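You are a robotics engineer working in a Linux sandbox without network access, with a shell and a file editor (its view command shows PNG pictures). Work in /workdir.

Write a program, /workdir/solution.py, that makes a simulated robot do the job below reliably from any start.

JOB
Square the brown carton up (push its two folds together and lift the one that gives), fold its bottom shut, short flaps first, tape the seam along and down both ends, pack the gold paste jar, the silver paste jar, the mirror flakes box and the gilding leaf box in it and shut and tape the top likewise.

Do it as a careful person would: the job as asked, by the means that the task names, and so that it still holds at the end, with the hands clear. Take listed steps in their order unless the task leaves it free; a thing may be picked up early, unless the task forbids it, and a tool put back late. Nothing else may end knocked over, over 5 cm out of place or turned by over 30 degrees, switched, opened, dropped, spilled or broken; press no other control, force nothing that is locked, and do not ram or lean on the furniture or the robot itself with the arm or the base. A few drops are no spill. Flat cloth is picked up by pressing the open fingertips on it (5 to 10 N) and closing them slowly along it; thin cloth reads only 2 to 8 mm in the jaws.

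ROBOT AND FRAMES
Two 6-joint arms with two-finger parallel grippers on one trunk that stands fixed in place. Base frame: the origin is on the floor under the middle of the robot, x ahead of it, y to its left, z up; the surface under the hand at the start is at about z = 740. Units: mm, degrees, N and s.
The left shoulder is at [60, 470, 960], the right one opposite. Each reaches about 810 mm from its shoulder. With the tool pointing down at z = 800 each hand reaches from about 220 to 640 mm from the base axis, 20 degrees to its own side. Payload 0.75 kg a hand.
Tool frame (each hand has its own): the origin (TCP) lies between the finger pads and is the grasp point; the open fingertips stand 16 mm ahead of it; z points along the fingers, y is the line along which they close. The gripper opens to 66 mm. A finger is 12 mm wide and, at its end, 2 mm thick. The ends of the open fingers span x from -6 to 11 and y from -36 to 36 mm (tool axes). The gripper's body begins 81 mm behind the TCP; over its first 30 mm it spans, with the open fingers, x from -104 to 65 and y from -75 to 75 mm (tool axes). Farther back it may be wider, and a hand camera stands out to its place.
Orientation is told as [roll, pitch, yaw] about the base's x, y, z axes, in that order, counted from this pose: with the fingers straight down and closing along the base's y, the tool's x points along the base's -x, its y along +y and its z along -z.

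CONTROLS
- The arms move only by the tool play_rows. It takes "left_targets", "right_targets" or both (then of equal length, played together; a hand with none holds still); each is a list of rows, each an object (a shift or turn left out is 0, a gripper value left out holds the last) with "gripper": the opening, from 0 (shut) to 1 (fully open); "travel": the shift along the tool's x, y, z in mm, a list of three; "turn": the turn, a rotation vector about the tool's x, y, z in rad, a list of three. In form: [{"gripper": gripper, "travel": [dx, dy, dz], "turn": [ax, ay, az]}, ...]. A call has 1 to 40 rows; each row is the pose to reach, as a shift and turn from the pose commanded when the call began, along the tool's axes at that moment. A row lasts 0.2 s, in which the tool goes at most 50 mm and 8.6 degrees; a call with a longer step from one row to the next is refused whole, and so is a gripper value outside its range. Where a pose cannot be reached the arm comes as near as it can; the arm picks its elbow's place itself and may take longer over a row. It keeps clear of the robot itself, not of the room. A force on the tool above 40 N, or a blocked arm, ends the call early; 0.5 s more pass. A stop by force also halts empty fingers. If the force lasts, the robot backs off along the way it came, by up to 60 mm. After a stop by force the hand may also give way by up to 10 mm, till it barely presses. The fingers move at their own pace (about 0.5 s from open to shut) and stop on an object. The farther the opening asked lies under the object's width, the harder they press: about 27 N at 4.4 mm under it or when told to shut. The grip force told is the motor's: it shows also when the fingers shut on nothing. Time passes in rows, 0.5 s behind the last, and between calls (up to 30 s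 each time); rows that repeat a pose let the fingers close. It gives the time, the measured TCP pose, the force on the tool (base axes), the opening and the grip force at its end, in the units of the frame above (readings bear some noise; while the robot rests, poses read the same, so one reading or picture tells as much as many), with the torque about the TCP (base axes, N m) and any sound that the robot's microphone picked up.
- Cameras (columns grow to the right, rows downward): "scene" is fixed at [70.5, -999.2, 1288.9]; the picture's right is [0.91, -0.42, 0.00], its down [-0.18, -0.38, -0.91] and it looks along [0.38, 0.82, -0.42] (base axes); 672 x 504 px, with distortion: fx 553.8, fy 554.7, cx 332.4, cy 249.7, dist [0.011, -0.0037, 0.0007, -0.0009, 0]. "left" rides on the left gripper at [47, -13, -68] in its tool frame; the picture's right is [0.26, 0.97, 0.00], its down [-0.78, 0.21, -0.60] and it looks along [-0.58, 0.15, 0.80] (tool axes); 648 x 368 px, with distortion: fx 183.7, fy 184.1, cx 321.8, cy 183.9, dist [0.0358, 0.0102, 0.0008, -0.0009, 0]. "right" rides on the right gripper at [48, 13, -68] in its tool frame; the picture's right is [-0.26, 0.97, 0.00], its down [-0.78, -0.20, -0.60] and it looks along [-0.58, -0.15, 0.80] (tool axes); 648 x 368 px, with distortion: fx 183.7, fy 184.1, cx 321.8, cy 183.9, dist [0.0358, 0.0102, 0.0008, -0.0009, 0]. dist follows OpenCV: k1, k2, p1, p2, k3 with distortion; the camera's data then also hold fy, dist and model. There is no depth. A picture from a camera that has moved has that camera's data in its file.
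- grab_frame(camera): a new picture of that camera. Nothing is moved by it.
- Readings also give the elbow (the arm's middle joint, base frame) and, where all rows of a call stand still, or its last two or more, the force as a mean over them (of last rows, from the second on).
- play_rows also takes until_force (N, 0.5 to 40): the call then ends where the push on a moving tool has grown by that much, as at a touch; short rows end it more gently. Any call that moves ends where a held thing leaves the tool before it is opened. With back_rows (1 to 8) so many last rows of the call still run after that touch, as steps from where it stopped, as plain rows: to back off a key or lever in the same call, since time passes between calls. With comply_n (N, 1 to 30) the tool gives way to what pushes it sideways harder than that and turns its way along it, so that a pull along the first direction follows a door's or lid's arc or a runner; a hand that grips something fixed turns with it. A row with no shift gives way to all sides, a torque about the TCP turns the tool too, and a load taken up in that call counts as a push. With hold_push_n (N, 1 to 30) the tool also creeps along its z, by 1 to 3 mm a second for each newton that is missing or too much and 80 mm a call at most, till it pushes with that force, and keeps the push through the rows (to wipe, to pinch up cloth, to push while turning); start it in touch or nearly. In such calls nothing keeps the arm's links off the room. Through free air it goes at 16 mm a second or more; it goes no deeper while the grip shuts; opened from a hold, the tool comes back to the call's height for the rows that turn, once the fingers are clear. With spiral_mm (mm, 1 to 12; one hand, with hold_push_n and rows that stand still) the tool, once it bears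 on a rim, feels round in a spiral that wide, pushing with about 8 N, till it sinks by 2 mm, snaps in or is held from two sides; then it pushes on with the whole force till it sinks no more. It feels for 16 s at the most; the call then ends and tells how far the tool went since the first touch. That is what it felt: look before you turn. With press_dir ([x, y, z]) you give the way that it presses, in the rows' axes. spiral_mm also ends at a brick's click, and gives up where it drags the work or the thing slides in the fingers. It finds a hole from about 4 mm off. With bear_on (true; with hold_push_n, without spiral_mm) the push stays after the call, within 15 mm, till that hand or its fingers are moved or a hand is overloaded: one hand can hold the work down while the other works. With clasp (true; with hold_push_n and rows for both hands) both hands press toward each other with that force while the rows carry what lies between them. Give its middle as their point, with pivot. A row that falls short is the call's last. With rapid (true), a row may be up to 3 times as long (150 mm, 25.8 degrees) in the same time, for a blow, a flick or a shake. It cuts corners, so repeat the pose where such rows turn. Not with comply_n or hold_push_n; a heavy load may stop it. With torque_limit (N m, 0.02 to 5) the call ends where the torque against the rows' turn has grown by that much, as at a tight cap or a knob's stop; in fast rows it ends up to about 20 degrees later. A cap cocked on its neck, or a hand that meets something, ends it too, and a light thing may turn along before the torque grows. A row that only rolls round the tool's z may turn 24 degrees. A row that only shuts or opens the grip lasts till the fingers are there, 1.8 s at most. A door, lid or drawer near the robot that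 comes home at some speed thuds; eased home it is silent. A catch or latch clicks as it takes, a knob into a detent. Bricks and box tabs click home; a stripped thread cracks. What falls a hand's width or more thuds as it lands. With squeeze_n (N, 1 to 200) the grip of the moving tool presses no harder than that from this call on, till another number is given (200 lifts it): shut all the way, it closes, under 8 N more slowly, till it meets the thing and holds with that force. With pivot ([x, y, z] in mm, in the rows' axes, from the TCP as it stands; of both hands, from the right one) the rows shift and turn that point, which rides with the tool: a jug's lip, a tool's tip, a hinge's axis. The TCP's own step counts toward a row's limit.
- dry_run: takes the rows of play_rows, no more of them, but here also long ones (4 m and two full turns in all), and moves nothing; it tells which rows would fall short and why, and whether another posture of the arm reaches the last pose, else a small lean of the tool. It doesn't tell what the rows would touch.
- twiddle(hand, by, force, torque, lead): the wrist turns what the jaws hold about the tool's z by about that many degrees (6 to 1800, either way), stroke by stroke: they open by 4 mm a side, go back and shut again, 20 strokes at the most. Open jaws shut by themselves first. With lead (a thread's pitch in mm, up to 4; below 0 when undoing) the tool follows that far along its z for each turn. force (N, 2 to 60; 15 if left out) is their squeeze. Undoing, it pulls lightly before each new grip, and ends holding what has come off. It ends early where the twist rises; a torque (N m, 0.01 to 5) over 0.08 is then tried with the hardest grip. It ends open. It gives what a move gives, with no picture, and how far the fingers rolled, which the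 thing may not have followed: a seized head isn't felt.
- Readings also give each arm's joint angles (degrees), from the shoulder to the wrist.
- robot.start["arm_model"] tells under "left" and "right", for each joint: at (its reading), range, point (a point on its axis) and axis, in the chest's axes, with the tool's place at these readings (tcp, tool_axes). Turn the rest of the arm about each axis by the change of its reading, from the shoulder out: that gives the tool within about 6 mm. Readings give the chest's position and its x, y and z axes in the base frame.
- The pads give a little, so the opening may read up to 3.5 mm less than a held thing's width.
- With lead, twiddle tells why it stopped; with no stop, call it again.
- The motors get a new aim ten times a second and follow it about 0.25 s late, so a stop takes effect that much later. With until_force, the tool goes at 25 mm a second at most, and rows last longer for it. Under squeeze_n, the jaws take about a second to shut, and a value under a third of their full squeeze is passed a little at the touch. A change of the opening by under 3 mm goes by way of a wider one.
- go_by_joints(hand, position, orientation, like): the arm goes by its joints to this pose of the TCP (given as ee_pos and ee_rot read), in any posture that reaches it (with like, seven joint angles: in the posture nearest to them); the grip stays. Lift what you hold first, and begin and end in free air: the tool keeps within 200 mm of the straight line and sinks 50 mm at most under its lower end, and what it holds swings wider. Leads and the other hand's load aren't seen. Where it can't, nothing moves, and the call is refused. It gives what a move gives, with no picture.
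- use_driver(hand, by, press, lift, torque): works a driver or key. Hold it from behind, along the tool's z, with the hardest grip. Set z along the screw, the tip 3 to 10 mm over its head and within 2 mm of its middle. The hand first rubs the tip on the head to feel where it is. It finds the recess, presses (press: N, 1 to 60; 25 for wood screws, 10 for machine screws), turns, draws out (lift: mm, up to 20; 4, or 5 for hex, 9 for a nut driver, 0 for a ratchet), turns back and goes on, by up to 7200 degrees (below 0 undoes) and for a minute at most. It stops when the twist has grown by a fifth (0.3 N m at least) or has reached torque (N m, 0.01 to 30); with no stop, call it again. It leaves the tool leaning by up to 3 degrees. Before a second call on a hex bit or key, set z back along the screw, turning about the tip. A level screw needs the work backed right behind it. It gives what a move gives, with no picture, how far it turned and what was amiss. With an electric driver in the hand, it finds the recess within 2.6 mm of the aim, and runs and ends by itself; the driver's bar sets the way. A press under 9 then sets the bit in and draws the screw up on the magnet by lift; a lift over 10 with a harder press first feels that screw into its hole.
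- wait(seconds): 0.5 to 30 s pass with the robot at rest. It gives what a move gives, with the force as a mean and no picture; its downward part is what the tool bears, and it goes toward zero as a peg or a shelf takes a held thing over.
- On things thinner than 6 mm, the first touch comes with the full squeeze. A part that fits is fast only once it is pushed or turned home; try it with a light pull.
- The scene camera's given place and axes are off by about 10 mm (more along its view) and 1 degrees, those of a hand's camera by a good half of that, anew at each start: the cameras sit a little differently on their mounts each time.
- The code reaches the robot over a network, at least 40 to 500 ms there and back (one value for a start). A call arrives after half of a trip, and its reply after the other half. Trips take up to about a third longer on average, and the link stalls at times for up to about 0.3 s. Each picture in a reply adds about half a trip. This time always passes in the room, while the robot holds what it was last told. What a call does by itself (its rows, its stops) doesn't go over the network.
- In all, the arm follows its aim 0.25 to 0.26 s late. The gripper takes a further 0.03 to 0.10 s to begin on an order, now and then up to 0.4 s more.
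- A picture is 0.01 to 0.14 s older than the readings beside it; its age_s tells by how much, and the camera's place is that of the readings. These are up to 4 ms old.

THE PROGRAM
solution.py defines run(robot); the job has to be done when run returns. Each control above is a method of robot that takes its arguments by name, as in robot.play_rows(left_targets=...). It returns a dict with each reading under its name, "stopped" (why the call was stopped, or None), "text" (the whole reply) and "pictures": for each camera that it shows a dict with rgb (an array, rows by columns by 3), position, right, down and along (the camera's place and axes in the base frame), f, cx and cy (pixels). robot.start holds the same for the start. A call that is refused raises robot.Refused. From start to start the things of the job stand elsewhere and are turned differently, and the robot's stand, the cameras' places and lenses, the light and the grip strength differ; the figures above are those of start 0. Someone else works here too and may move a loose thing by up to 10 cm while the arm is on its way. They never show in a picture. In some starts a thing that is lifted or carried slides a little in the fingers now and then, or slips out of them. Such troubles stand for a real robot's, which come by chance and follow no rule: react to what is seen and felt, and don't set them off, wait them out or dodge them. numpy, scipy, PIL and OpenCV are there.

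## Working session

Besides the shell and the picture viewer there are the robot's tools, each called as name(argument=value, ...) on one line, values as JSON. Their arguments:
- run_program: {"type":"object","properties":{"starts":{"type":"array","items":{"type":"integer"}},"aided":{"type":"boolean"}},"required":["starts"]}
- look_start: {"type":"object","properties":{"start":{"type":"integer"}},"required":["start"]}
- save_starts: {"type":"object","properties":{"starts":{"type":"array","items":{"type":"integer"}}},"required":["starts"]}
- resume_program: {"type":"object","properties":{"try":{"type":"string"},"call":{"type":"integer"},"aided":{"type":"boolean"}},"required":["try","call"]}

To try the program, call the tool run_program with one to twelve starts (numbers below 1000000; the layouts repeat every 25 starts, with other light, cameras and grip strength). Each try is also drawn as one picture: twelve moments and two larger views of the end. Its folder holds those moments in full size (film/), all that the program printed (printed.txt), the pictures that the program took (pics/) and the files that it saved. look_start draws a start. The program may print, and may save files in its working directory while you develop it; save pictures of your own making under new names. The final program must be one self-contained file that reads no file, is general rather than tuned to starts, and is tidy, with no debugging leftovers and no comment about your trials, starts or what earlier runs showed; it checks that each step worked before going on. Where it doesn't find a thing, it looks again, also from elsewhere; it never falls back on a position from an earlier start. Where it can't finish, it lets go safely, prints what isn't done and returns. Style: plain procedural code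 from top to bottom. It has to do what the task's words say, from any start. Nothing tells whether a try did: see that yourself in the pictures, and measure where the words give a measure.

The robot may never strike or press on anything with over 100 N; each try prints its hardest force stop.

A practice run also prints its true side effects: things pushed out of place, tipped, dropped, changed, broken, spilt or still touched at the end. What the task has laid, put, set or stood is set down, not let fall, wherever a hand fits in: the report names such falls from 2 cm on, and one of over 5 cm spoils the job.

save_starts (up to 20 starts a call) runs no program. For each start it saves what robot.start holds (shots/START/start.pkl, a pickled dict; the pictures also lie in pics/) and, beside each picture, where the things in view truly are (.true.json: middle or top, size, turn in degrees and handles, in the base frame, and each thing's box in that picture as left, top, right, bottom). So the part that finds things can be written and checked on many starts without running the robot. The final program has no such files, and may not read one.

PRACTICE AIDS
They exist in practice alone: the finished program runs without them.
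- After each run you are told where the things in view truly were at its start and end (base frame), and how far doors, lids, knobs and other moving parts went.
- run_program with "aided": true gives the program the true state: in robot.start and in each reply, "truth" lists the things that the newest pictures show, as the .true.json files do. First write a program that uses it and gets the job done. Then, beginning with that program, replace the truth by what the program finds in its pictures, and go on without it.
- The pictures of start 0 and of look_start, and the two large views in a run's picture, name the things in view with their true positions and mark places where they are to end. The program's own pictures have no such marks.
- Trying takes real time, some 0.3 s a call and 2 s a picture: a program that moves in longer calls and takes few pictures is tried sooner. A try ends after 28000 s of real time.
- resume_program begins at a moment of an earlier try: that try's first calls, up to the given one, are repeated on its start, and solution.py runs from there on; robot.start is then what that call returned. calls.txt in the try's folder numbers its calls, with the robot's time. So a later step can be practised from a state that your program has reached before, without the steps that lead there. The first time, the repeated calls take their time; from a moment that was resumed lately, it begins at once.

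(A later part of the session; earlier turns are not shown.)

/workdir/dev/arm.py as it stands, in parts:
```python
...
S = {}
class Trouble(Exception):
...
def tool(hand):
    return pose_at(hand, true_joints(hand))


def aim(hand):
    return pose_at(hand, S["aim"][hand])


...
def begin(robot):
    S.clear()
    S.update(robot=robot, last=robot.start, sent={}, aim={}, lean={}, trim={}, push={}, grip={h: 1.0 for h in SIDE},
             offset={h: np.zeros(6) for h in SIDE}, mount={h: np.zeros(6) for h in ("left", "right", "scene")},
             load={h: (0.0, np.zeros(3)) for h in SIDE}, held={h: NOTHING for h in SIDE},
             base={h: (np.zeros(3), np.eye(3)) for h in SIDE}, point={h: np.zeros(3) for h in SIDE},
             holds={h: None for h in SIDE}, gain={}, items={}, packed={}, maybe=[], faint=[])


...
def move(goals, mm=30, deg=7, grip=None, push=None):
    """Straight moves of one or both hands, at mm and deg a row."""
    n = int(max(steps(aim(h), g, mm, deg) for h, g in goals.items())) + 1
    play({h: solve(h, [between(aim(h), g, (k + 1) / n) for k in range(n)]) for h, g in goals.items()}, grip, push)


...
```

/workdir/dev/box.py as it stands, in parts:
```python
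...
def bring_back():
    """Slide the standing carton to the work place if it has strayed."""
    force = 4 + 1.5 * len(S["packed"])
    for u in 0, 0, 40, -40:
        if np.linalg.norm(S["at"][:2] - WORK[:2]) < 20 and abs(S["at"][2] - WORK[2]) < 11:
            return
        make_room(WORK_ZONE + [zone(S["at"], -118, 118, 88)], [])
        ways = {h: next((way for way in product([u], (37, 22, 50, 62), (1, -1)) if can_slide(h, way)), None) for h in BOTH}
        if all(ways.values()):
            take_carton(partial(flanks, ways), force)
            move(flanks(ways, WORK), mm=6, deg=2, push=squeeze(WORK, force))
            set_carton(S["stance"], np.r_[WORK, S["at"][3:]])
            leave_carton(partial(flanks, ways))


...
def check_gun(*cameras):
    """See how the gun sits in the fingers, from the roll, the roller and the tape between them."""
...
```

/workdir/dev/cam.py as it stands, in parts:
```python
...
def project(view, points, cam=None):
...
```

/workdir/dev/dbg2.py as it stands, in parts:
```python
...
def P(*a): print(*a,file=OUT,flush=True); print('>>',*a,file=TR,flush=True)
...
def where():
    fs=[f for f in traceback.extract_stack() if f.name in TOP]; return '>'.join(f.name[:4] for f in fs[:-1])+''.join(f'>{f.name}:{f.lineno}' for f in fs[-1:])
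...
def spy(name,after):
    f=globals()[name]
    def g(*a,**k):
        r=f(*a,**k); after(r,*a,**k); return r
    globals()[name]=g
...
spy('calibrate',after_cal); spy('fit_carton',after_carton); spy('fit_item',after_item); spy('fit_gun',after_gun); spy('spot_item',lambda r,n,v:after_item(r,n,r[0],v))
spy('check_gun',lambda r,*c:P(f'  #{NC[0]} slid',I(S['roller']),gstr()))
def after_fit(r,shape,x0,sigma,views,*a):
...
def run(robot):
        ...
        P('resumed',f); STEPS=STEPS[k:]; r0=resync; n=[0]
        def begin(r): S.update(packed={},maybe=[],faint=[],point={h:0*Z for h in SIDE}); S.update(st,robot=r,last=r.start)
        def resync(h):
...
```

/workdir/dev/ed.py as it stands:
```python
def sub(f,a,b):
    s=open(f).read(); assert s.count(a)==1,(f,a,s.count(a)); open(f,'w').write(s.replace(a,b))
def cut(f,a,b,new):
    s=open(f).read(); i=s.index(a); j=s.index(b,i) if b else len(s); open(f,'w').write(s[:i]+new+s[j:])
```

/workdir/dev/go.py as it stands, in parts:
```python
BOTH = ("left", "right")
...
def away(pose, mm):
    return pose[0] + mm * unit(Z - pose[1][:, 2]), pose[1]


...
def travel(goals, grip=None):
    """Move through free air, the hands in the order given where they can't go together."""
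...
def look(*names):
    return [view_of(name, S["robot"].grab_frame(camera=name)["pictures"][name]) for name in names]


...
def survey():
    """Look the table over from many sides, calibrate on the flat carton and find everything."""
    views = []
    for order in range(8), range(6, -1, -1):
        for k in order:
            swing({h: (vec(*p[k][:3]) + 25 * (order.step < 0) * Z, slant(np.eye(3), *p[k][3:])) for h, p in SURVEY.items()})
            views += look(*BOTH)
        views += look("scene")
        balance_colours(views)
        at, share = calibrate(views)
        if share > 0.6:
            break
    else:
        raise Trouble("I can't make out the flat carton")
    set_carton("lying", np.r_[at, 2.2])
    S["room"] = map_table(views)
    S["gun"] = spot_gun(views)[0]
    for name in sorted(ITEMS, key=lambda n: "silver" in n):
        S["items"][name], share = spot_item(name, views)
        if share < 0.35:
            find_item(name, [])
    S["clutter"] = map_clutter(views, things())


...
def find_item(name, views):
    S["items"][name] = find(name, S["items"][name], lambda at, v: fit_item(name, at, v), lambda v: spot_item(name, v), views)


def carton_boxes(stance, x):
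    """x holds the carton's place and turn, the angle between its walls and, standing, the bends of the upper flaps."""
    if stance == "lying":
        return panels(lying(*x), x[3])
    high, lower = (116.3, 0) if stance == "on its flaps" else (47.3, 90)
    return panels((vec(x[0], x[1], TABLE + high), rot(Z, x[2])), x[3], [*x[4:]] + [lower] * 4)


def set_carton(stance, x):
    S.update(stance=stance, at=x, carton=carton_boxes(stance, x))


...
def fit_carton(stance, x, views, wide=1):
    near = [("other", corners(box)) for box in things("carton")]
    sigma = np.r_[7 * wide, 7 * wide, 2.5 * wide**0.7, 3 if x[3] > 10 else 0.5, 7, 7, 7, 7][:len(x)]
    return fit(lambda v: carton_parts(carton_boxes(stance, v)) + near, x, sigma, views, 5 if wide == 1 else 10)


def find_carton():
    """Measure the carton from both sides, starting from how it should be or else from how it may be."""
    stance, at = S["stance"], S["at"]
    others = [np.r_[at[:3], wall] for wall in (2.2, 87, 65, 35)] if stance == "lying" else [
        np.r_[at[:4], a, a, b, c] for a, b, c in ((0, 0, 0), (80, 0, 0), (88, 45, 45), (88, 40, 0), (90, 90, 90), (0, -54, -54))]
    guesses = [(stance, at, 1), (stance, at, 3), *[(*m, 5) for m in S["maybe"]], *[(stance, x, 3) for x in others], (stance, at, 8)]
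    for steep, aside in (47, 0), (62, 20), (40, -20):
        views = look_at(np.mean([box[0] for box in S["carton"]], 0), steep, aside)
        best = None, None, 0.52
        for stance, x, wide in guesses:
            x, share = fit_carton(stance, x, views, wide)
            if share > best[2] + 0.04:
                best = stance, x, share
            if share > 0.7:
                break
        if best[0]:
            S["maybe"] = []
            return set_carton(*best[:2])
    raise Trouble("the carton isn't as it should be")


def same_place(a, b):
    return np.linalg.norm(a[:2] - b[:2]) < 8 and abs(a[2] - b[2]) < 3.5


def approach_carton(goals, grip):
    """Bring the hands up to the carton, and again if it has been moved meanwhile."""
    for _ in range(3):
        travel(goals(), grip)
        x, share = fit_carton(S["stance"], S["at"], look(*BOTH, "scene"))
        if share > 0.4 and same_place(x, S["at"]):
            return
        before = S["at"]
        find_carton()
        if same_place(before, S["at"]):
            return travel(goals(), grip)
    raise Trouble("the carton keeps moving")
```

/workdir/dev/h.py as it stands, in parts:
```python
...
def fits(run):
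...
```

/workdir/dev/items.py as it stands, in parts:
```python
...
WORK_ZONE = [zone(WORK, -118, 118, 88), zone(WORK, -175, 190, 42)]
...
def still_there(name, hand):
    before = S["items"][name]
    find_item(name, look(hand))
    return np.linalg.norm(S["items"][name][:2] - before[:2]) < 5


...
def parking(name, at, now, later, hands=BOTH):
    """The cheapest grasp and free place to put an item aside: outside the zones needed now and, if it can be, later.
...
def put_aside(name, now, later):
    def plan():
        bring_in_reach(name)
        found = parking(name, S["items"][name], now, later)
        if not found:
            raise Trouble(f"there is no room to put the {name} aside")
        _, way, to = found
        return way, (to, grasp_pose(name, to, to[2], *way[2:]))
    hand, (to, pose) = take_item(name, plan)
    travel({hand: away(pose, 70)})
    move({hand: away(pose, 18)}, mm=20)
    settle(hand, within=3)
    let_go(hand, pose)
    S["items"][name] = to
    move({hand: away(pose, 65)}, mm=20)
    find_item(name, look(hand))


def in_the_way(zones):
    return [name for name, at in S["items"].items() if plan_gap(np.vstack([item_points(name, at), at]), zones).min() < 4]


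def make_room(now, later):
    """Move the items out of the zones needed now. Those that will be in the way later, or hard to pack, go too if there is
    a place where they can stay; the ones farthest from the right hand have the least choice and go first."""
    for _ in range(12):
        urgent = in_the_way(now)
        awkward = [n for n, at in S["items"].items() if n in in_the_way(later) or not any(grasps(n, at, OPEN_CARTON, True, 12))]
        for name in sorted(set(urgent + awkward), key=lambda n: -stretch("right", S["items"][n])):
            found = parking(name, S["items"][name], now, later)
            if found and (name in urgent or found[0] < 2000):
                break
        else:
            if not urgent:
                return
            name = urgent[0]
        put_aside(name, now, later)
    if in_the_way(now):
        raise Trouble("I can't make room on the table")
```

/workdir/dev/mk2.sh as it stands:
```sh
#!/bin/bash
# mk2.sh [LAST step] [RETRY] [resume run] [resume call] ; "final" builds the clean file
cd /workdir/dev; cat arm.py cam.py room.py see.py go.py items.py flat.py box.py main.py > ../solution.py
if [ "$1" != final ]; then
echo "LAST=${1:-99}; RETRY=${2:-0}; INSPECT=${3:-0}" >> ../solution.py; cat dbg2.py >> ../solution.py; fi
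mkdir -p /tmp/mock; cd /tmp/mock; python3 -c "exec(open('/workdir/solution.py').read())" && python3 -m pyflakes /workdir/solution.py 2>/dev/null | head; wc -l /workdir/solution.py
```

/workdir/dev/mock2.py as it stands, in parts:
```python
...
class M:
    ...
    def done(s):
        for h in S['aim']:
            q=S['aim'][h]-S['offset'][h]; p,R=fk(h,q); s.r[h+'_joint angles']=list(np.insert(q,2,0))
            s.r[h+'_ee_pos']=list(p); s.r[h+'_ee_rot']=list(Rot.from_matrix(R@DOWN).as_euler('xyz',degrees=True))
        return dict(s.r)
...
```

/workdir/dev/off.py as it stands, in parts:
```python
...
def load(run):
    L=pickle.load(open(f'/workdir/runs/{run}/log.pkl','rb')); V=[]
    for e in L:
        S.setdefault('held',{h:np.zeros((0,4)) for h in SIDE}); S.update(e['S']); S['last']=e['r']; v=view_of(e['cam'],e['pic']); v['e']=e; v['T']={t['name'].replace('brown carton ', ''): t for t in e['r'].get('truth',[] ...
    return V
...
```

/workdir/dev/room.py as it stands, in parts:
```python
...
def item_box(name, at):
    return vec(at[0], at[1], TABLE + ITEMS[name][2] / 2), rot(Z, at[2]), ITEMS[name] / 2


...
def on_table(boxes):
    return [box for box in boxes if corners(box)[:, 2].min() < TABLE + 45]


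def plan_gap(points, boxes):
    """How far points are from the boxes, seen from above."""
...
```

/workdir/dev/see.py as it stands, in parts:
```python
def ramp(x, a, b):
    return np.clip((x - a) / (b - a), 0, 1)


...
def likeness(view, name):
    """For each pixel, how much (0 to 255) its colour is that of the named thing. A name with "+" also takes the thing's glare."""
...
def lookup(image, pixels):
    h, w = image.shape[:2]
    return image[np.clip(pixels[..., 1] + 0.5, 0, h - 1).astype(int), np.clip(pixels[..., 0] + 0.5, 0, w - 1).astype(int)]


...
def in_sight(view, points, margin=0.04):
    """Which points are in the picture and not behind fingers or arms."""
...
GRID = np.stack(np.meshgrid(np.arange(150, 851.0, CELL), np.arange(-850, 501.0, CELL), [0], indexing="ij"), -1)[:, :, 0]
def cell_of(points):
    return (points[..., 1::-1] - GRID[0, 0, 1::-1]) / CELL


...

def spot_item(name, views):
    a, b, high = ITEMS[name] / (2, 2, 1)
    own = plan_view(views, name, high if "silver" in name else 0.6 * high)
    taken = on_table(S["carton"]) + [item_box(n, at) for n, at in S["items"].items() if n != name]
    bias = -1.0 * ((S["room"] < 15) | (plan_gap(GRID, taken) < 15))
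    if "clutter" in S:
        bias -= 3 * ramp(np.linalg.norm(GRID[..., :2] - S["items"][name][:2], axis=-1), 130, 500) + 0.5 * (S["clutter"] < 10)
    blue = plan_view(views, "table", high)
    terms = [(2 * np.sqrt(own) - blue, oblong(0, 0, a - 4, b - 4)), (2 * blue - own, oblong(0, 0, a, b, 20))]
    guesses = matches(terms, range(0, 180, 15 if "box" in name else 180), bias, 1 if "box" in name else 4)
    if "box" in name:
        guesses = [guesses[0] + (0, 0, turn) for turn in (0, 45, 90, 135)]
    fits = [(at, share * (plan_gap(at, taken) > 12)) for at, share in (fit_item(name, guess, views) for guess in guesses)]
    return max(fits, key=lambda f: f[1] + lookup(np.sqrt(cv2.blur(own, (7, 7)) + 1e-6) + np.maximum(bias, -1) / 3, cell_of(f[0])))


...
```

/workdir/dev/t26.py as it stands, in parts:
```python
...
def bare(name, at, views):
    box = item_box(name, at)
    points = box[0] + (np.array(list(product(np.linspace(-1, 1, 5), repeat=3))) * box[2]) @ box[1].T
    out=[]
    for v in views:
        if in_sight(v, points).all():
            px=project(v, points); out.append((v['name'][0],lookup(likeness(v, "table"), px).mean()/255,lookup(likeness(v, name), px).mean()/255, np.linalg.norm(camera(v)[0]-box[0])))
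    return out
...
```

```bash
cd /workdir/dev; python3 - <<'E'
import pickle,numpy as np,glob,json
np.set_printoptions(precision=2,suppress=True,linewidth=200)
o=pickle.load(open('../v/cand.pkl','rb'))
for n,c,name,nv,a in o:
    if (n,c,name[:2]) in((85,289,'go'),(124,27,'si'),(123,27,'si'),(85,305,'go')): print(n,c,nv,a.round(2).tolist())
D={}
for d in glob.glob('../shots/*'):
    T={}
    for f in glob.glob(d+'/**/*.true.json',recursive=True):
        j=json.load(open(f)); j=j if isinstance(j,list) else j.get('things',j.get('truth'))
        T.update({t['name']:np.array(t['centre']) for t in j if 'centre' in t})
    try: m=(T['mirror flakes box']+T['gilding leaf box'])/2; D[int(d.split('/')[-1])]=[int(np.linalg.norm(T[k]-m)) for k in('gold paste jar','silver paste jar')]
    except KeyError: pass
print(D)
E
grep ' gol ' $(python3 -c "import pickle;print(pickle.load(open('../v/allcal.pkl','rb'))[85])")/out.txt | cut -c1-130 | head -30
```

```text
85 289 4 [[3.59, 0.46, 0.86, 0.96, -0.0, 0.0], [32.04, 0.45, 0.85, 0.96, -0.0, 1.0], [177.89, 0.06, 0.58, 0.36, -0.0, 2.0], [107.54, 0.03, 0.44, 0.22, -0.0, 3.0]]
85 305 7 [[786.43, 0.2, 0.77, 0.96, -0.5, 0.0], [775.83, 0.31, 0.93, 0.95, -0.5, 1.0], [734.11, 0.16, 0.85, 0.96, -0.5, 2.0], [774.14, 0.35, 0.89, 0.95, -0.5, 3.0]]
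123 27 17 [[2.2, 0.63, 1.0, 1.0, -0.0, 0.0], [645.68, 0.51, 0.96, 0.96, -0.0, 1.0], [700.61, 0.31, 0.97, 0.96, -0.0, 2.0], [656.54, 0.38, 0.96, 0.97, -0.0, 3.0]]
124 27 17 [[1.15, 0.86, 0.97, 0.96, -0.0, 0.0], [556.47, 0.9, 0.8, 0.8, -1.0, 1.0], [627.75, 0.9, 0.87, 0.83, -0.0, 2.0], [890.95, 0.5, 0.57, 0.42, -0.0, 3.0]]
{3: [125, 140], 23: [231, 298], 8: [161, 268], 5: [139, 331], 17: [200, 85], 21: [162, 96], 9: [183, 36], 2: [187, 262], 11: [152, 250], 13: [139, 148], 6: [212, 113], 14: [117, 218], 19: [141, 265], 24: [168, 161], 7: [186, 102], 0: [136, 202], 22: [93, 156], 20: [210, 109], 10: [197, 127], 18: [248, 138], 15: [281, 181], 12: [219, 117], 16: [155, 192], 4: [247, 146], 1: [140, 85]}
  #27 gol >survey:918 [394 -731 -6] moved[0 0 0] sh0.29 err[-233 -800 0]
  #30 gol surv>find:933 [398 -724 -8] moved[0 0 0] sh0.19 err[-229 -794 0]
  #33 gol surv>find:933 [398 -725 -33] moved[0 0 0] sh0.22 err[-229 -794 0]
  #37 gol surv>find:933 [399 -724 -27] moved[0 0 0] sh0.25 err[-228 -793 0]
  #41 gol surv>find:933 [392 -732 57] moved[0 0 0] sh0.32 err[-235 -801 0]
  #45 gol surv>find:933 [628 69 -3] moved[0 0 0] sh0.52 err[1 0 0]
  #285 gol pack>take>find:928 [660 22 -10] moved[32 -47 -6] sh0.42 err[2 5 0]
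  #289 gol pack>take>find:933 [394 -732 -13] moved[0 0 0] sh0.32 err[-280 -723 0]
  #293 gol pack>take>find:933 [394 -732 -8] moved[0 0 0] sh0.36 err[-280 -723 0]
  #295 gol pack>take>find:928 [395 -754 -22] moved[1 -23 -14] sh0.33 err[-279 -745 0]
  #298 gol pack>take>find:933 [398 -727 -13] moved[0 0 0] sh0.16 err[-277 -718 0]
  #301 gol pack>take>find:933 [392 -732 -17] moved[0 0 0] sh0.18 err[-282 -723 0]
  #305 gol pack>take>find:933 [676 -9 -8] moved[0 0 0] sh0.67 err[2 0 0]
```

```bash
cd /workdir/dev; python3 - <<'E'
import pickle,numpy as np
o=pickle.load(open('../v/bare.pkl','rb'))
for name in sorted({x[3] for x in o}):
  for a,b in (.8,3),(.85,3),(.8,5),(.85,5),(.75,5):
    f=lambda v:max(t-b*o_ for _,t,o_,d in v)>a
    th=[x[0] for x in o if x[3]==name and 0<=x[4]<10 and x[5] and f(x[5])]; fk=[f(x[5]) for x in o if x[3]==name and x[4]<0 and x[5]]; fi=[f(x[5]) for x in o if x[3]==name and x[4]<0 and x[5] and x[2]=='item']
    print(name[:4],a,b,len(th),len(set(th)),np.mean(fk).round(2),np.mean(fi).round(2),end=' | ')
  print()
E
```

```text
gild 0.8 3 0 0 0.3 0.27 | gild 0.85 3 0 0 0.25 0.23 | gild 0.8 5 0 0 0.27 0.26 | gild 0.85 5 0 0 0.23 0.22 | gild 0.75 5 0 0 0.3 0.29 | 
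gold 0.8 3 0 0 0.52 0.75 | gold 0.85 3 0 0 0.47 0.71 | gold 0.8 5 0 0 0.49 0.69 | gold 0.85 5 0 0 0.45 0.69 | gold 0.75 5 0 0 0.52 0.76 | 
mirr 0.8 3 0 0 0.42 0.29 | mirr 0.85 3 0 0 0.35 0.2 | mirr 0.8 5 0 0 0.38 0.25 | mirr 0.85 5 0 0 0.33 0.2 | mirr 0.75 5 0 0 0.41 0.31 | 
silv 0.8 3 0 0 0.57 0.59 | silv 0.85 3 0 0 0.53 0.54 | silv 0.8 5 0 0 0.52 0.53 | silv 0.85 5 0 0 0.47 0.47 | silv 0.75 5 0 0 0.57 0.57 | 
```

```bash
cd /workdir/dev; cat > e36.py <<'E'
exec(open('ed.py').read())
sub('see.py','''    taken = on_table(S["carton"]) + [item_box(n, at) for n, at in S["items"].items() if n != name]
''','''    others = [item_box(n, at) for n, at in S["items"].items() if n != name]
    taken = on_table(S["carton"]) + others
''')
sub('see.py','''+ 0.5 * (S["clutter"] < 10)
''','''+ 0.5 * (S["clutter"] < 10)
    elif others:
        bias -= ramp(plan_gap(GRID, others), 330, 530)
''')
sub('see.py','''    return max(fits, key=lambda f: f[1] + lookup(np.sqrt(cv2.blur(own, (7, 7)) + 1e-6) + np.maximum(bias, -1) / 3, cell_of(f[0])))
''','''    merit = 0.8 * cv2.dilate(cv2.blur(own, (3, 3)), np.ones((9, 9))) + np.maximum(bias, -1) / 3
    return fits[np.argmax([share + lookup(merit, cell_of(at)) - 0.02 * k for k, (at, share) in enumerate(fits)])]


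def missing(views):
    """The items at whose places a view shows bare table."""
    def bare(name, view):
        middle, R, half = item_box(name, S["items"][name])
        points = middle + (list(product(np.linspace(-1, 1, 5), repeat=3)) * half) @ R.T
        table, own = (lookup(likeness(view, n), project(view, points)).mean() for n in ("table", name))
        return table - 3 * own > 200 and in_sight(view, points).all()
    return [name for name in S["items"] if name not in S["faint"] and any(bare(name, view) for view in views)]
''')
sub('see.py','def spot_item(name, views):\n','def spot_item(name, views):\n    """Search the table for an item: rather near where it last was or, at first, near the other items."""\n')
sub('go.py','key=lambda n: "silver" in n):','key=lambda n: "jar" in n):')
sub('go.py','''def carton_boxes(stance, x):''','''def find_missing(views):
    """Look for the items that are no longer where they were. Gives their names."""
    names = missing(views)
    for name in names:
        try:
            find_item(name, views)
        except Trouble:
            S["faint"].append(name)
    return names


def carton_boxes(stance, x):''')
sub('go.py','''            return set_carton(*best[:2])
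''','''            set_carton(*best[:2])
            return find_missing(views)
''')
sub('go.py','''    """Bring the hands up to the carton, and again if it has been moved meanwhile."""
    for _ in range(3):
        travel(goals(), grip)
        x, share = fit_carton(S["stance"], S["at"], look(*BOTH, "scene"))
        if share > 0.4 and same_place(x, S["at"]):
            return
        before = S["at"]
        find_carton()
        if same_place(before, S["at"]):
''','''    """Bring the hands up to the carton, and again if it or an item has been moved meanwhile."""
    for _ in range(3):
        travel(goals(), grip)
        views, before = look(*BOTH, "scene"), S["at"]
        x, share = fit_carton(S["stance"], before, views)
        if share > 0.4 and same_place(x, before) and not missing(views):
            return
        find_missing(views)
        if in_the_way(S["needed"]) and not S["holds"]["right"]:
            make_room(S["needed"], WORK_ZONE)
        find_carton()
        if same_place(before, S["at"]):
''')
sub('items.py','''        find_item(name, look(hand))
        at = S["items"][name]
''','''        views = look(hand)
        find_item(name, views)
        if find_missing(views):
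            continue
        at = S["items"][name]
''')
sub('items.py','''    move({hand: away(pose, 18)}, mm=20)
''','''    move({hand: away(pose, 18)}, mm=12)
    if tool(hand)[0][2] - aim(hand)[0][2] > 9:
        raise Trouble(f"something lies where the {name} was to go")
''')
sub('items.py','''    for _ in range(12):
        urgent''','''    S["needed"] = now
    for _ in range(12):
        urgent''')
sub('box.py','''    force = 4 + 1.5 * len(S["packed"])
    for u in 0, 0, 40, -40:
''','''    force = 4 + 1.5 * len(S["packed"])
    if in_the_way(WORK_ZONE):
        make_room(WORK_ZONE, [])
    for u in 0, 0, 40, -40:
''')
sub('box.py','"""Slide the standing carton to the work place if it has strayed."""','"""Keep the work place clear, and slide the standing carton there if it has strayed."""')
sub('arm.py','maybe=[], faint=[])','maybe=[], faint=[], needed=[])')
sub('dbg2.py','S.update(packed={},','S.update(gain=dict.fromkeys(("left","right","scene"),(1,1)),needed=[],packed={},')
sub('dbg2.py',"spy('check_gun'","spy('missing',lambda r,v:r and P(f'  #{NC[0]} MISSING',where(),r))\nspy('check_gun'")
E
python3 e36.py; grep -n 'find_carton()' *.py | grep -v '^[eatpx][0-9]' | grep -E 'return|if |=' ; sed -n 1,40p mock2.py | cut -c1-220; ./mk2.sh 99 1 1
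```

```text
"""kinematic dry run of the whole job with ideal vision: mock2.py [starts]"""
import os; os.environ['OMP_NUM_THREADS']=os.environ['OPENBLAS_NUM_THREADS']='1'
import sys,pickle,time,traceback,copy,glob
from multiprocessing import Pool
for f in 'arm cam room see go items flat box'.split(): exec(compile(open(f'/workdir/dev/{f}.py').read(),f'/workdir/dev/{f}.py','exec'))
np.set_printoptions(precision=0,suppress=True,linewidth=200)
W={int(k.split('start')[1])%25:w for f in sorted(glob.glob('/workdir/v/w*.pkl')) for k,w in pickle.load(open(f,'rb')).items()}
for f in sorted(glob.glob('/workdir/runs/*/states.pkl')):
    if int(f.split('/')[3][:3])>43:
        for i,(k,st) in enumerate([s for s in pickle.load(open(f,'rb')).values() if s[0]==1]):
            if k==1: W[int(f.split('start')[1].split('/')[0])%25+100*(i>0)]={**{k:st[k] for k in('room','clutter','gun','items','offset','base','mount')},'flat':st['at'][:3]}
OUT=[]; where=lambda:'>'.join(f'{f.name}' for f in traceback.extract_stack() if f.filename[-7:] in('flat.py','tems.py','/box.py') or f.name in('travel','look_at'))[-40:]+':%d'%[f.lineno for f in traceback.extract_stack()
class M:
    def __init__(s,n): s.start=pickle.load(open(f'/workdir/shots/{n%100}/start.pkl','rb')); s.r=dict(s.start,stopped=None,heard='rip snap'); s.n=0; s.pics=0
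    def done(s):
        for h in S['aim']:
            q=S['aim'][h]-S['offset'][h]; p,R=fk(h,q); s.r[h+'_joint angles']=list(np.insert(q,2,0))
            s.r[h+'_ee_pos']=list(p); s.r[h+'_ee_rot']=list(Rot.from_matrix(R@DOWN).as_euler('xyz',degrees=True))
        return dict(s.r)
    def play_rows(s,**k):
        w=where(); s.n+=1; s.r['heard']='rip' if 'roll' in w else 'snap'
        for h in SIDE:
            q=np.delete(s.r[h+'_joint angles'],2); jump=0
            for row in k.get(h+'_targets',[]):
                q1=ik(h,compose(S['sent'][h],(np.array(row['travel']),rot(np.degrees(row['turn']),1))),q)
                if q1 is None: OUT.append(f'unreach {h} {w}'); break
                if row is not k[h+'_targets'][0]: jump=max(jump,np.abs(q1-q).max())
                q=q1
                if row['gripper'] or not S['holds'][h]: s.r[h+'_gripper_width']=max(66*row['gripper'],48 if 'take_item' in w else 21 if 'take_gun' in w else 3 if 'stand_up' in w else 0)
            if jump>24: OUT.append(f'jump{jump:.0f} {h} {w}')
        s.r['time_s']+=.8+.2*max(len(k.get(h+'_targets',[])) for h in SIDE); return s.done()
    def go_by_joints(s,**k): return s.done()
    def wait(s,seconds): s.r['time_s']+=seconds; return s.done()
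def look(*n): S['robot'].pics+=len(n); return [0]
def fit_carton(s,x,v,wide=1): return x,1
def check_gun(*c): pass
def fit_item(n,at,v): return at,1
def find(what,at,*a): return at
play0=play
def play(paths,*a,**k):
2139 /workdir/solution.py
```

```bash
cd /workdir/dev; cat > e37.py <<'E'
exec(open('ed.py').read())
sub('go.py','''        find_missing(views)
        if in_the_way(S["needed"]) and not S["holds"]["right"]:
            make_room(S["needed"], WORK_ZONE)
        find_carton()
''','''        find_carton()
        find_missing(views)
        keep_room()
''')
sub('box.py','''    if in_the_way(WORK_ZONE):
        make_room(WORK_ZONE, [])
''','''    keep_room()
''')
open('items.py','a').write('''

def keep_room():
    """Take away what has got in the way since room was made, where that can be done."""
    for name in in_the_way(S["needed"]):
        if not S["holds"]["right"] and parking(name, S["items"][name], S["needed"], WORK_ZONE):
            put_aside(name, S["needed"], WORK_ZONE)
''')
sub('mock2.py','def check_gun(*c): pass','def check_gun(*c): pass\ndef missing(v): return []')
E
python3 e37.py; ./mk2.sh 99 1 1; python3 mock2.py 0 1 2 3 | cut -c1-200; grep -h 'put_aside:119[0-9] ' ../runs/061*/trace.txt | grep ':1196' | grep -o 'e\[[^]]*\]' | tr '\n' ' '
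```

```text
2144 /workdir/solution.py
e[-1 -2 -2] e[-1 1 -1] e[0 0 -1] e[1 0 1] e[1 -1 -1] e[0 1 -1] e[1 2 -1] e[-1 2 -1] e[2 0 1] e[-1 0 1] e[-2 -1 -1] e[-1 -1 -3] e[0 2 1] e[-1 0 1] e[0 1 -1] e[-1 -1 2] e[2 2 0] e[1 0 2] e[7 -7 19] e[7 -7 18] e[0 1 -2] e[0 0 1] e[0 -1 1] e[-1 -1 3] e[-1 -1 2] e[-1 1 0] e[-1 1 0] e[0 2 1] Traceback (most recent call last):
  File "/workdir/dev/mock2.py", line 7, in <module>
    W={int(k.split('start')[1])%25:w for f in sorted(glob.glob('/workdir/v/w*.pkl')) for k,w in pickle.load(open(f,'rb')).items()}
           ^^^^^^^
AttributeError: 'int' object has no attribute 'split'
```

```bash
cd /workdir/dev; mv ../v/wb.pkl ../v/bal.pkl; python3 mock2.py 0 1 2 3 | cut -c1-200
```

```text
L0 cpu10 sim743 calls345 pics114 [gil l [404 115]>[490 220]]; [slide [430   0 -78]]; near3 left square_up>raise_fold:138; near3 left square_up>raise_fold:141; near1 left square_up>raise_fold>arc:129; 
L1 cpu11 sim812 calls365 pics123 [mir l [505 -10]>[280 160]]; [slide [ 339 -124  -39]]; [sil l [475 145]>[470 180]]; [slide [ 410 -100 -104]]; [raise [ 408 -110 -104]]
L2 cpu11 sim785 calls350 pics111 [mir l [594  31]>[490 130]]; [gol l [404  55]>[410 180]]; [raise [ 359 -140 -100]]
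L3 cpu11 sim830 calls384 pics129 [gil l [462 130]>[480 150]]; [sil r [568 -47]>[ 590 -130]]; [mir l [454 -39]>[540 200]]; [gol l [371 -48]>[350 160]]; [slide [ 348 -197  -28]]; [slide [ 410 -180  -90]
```

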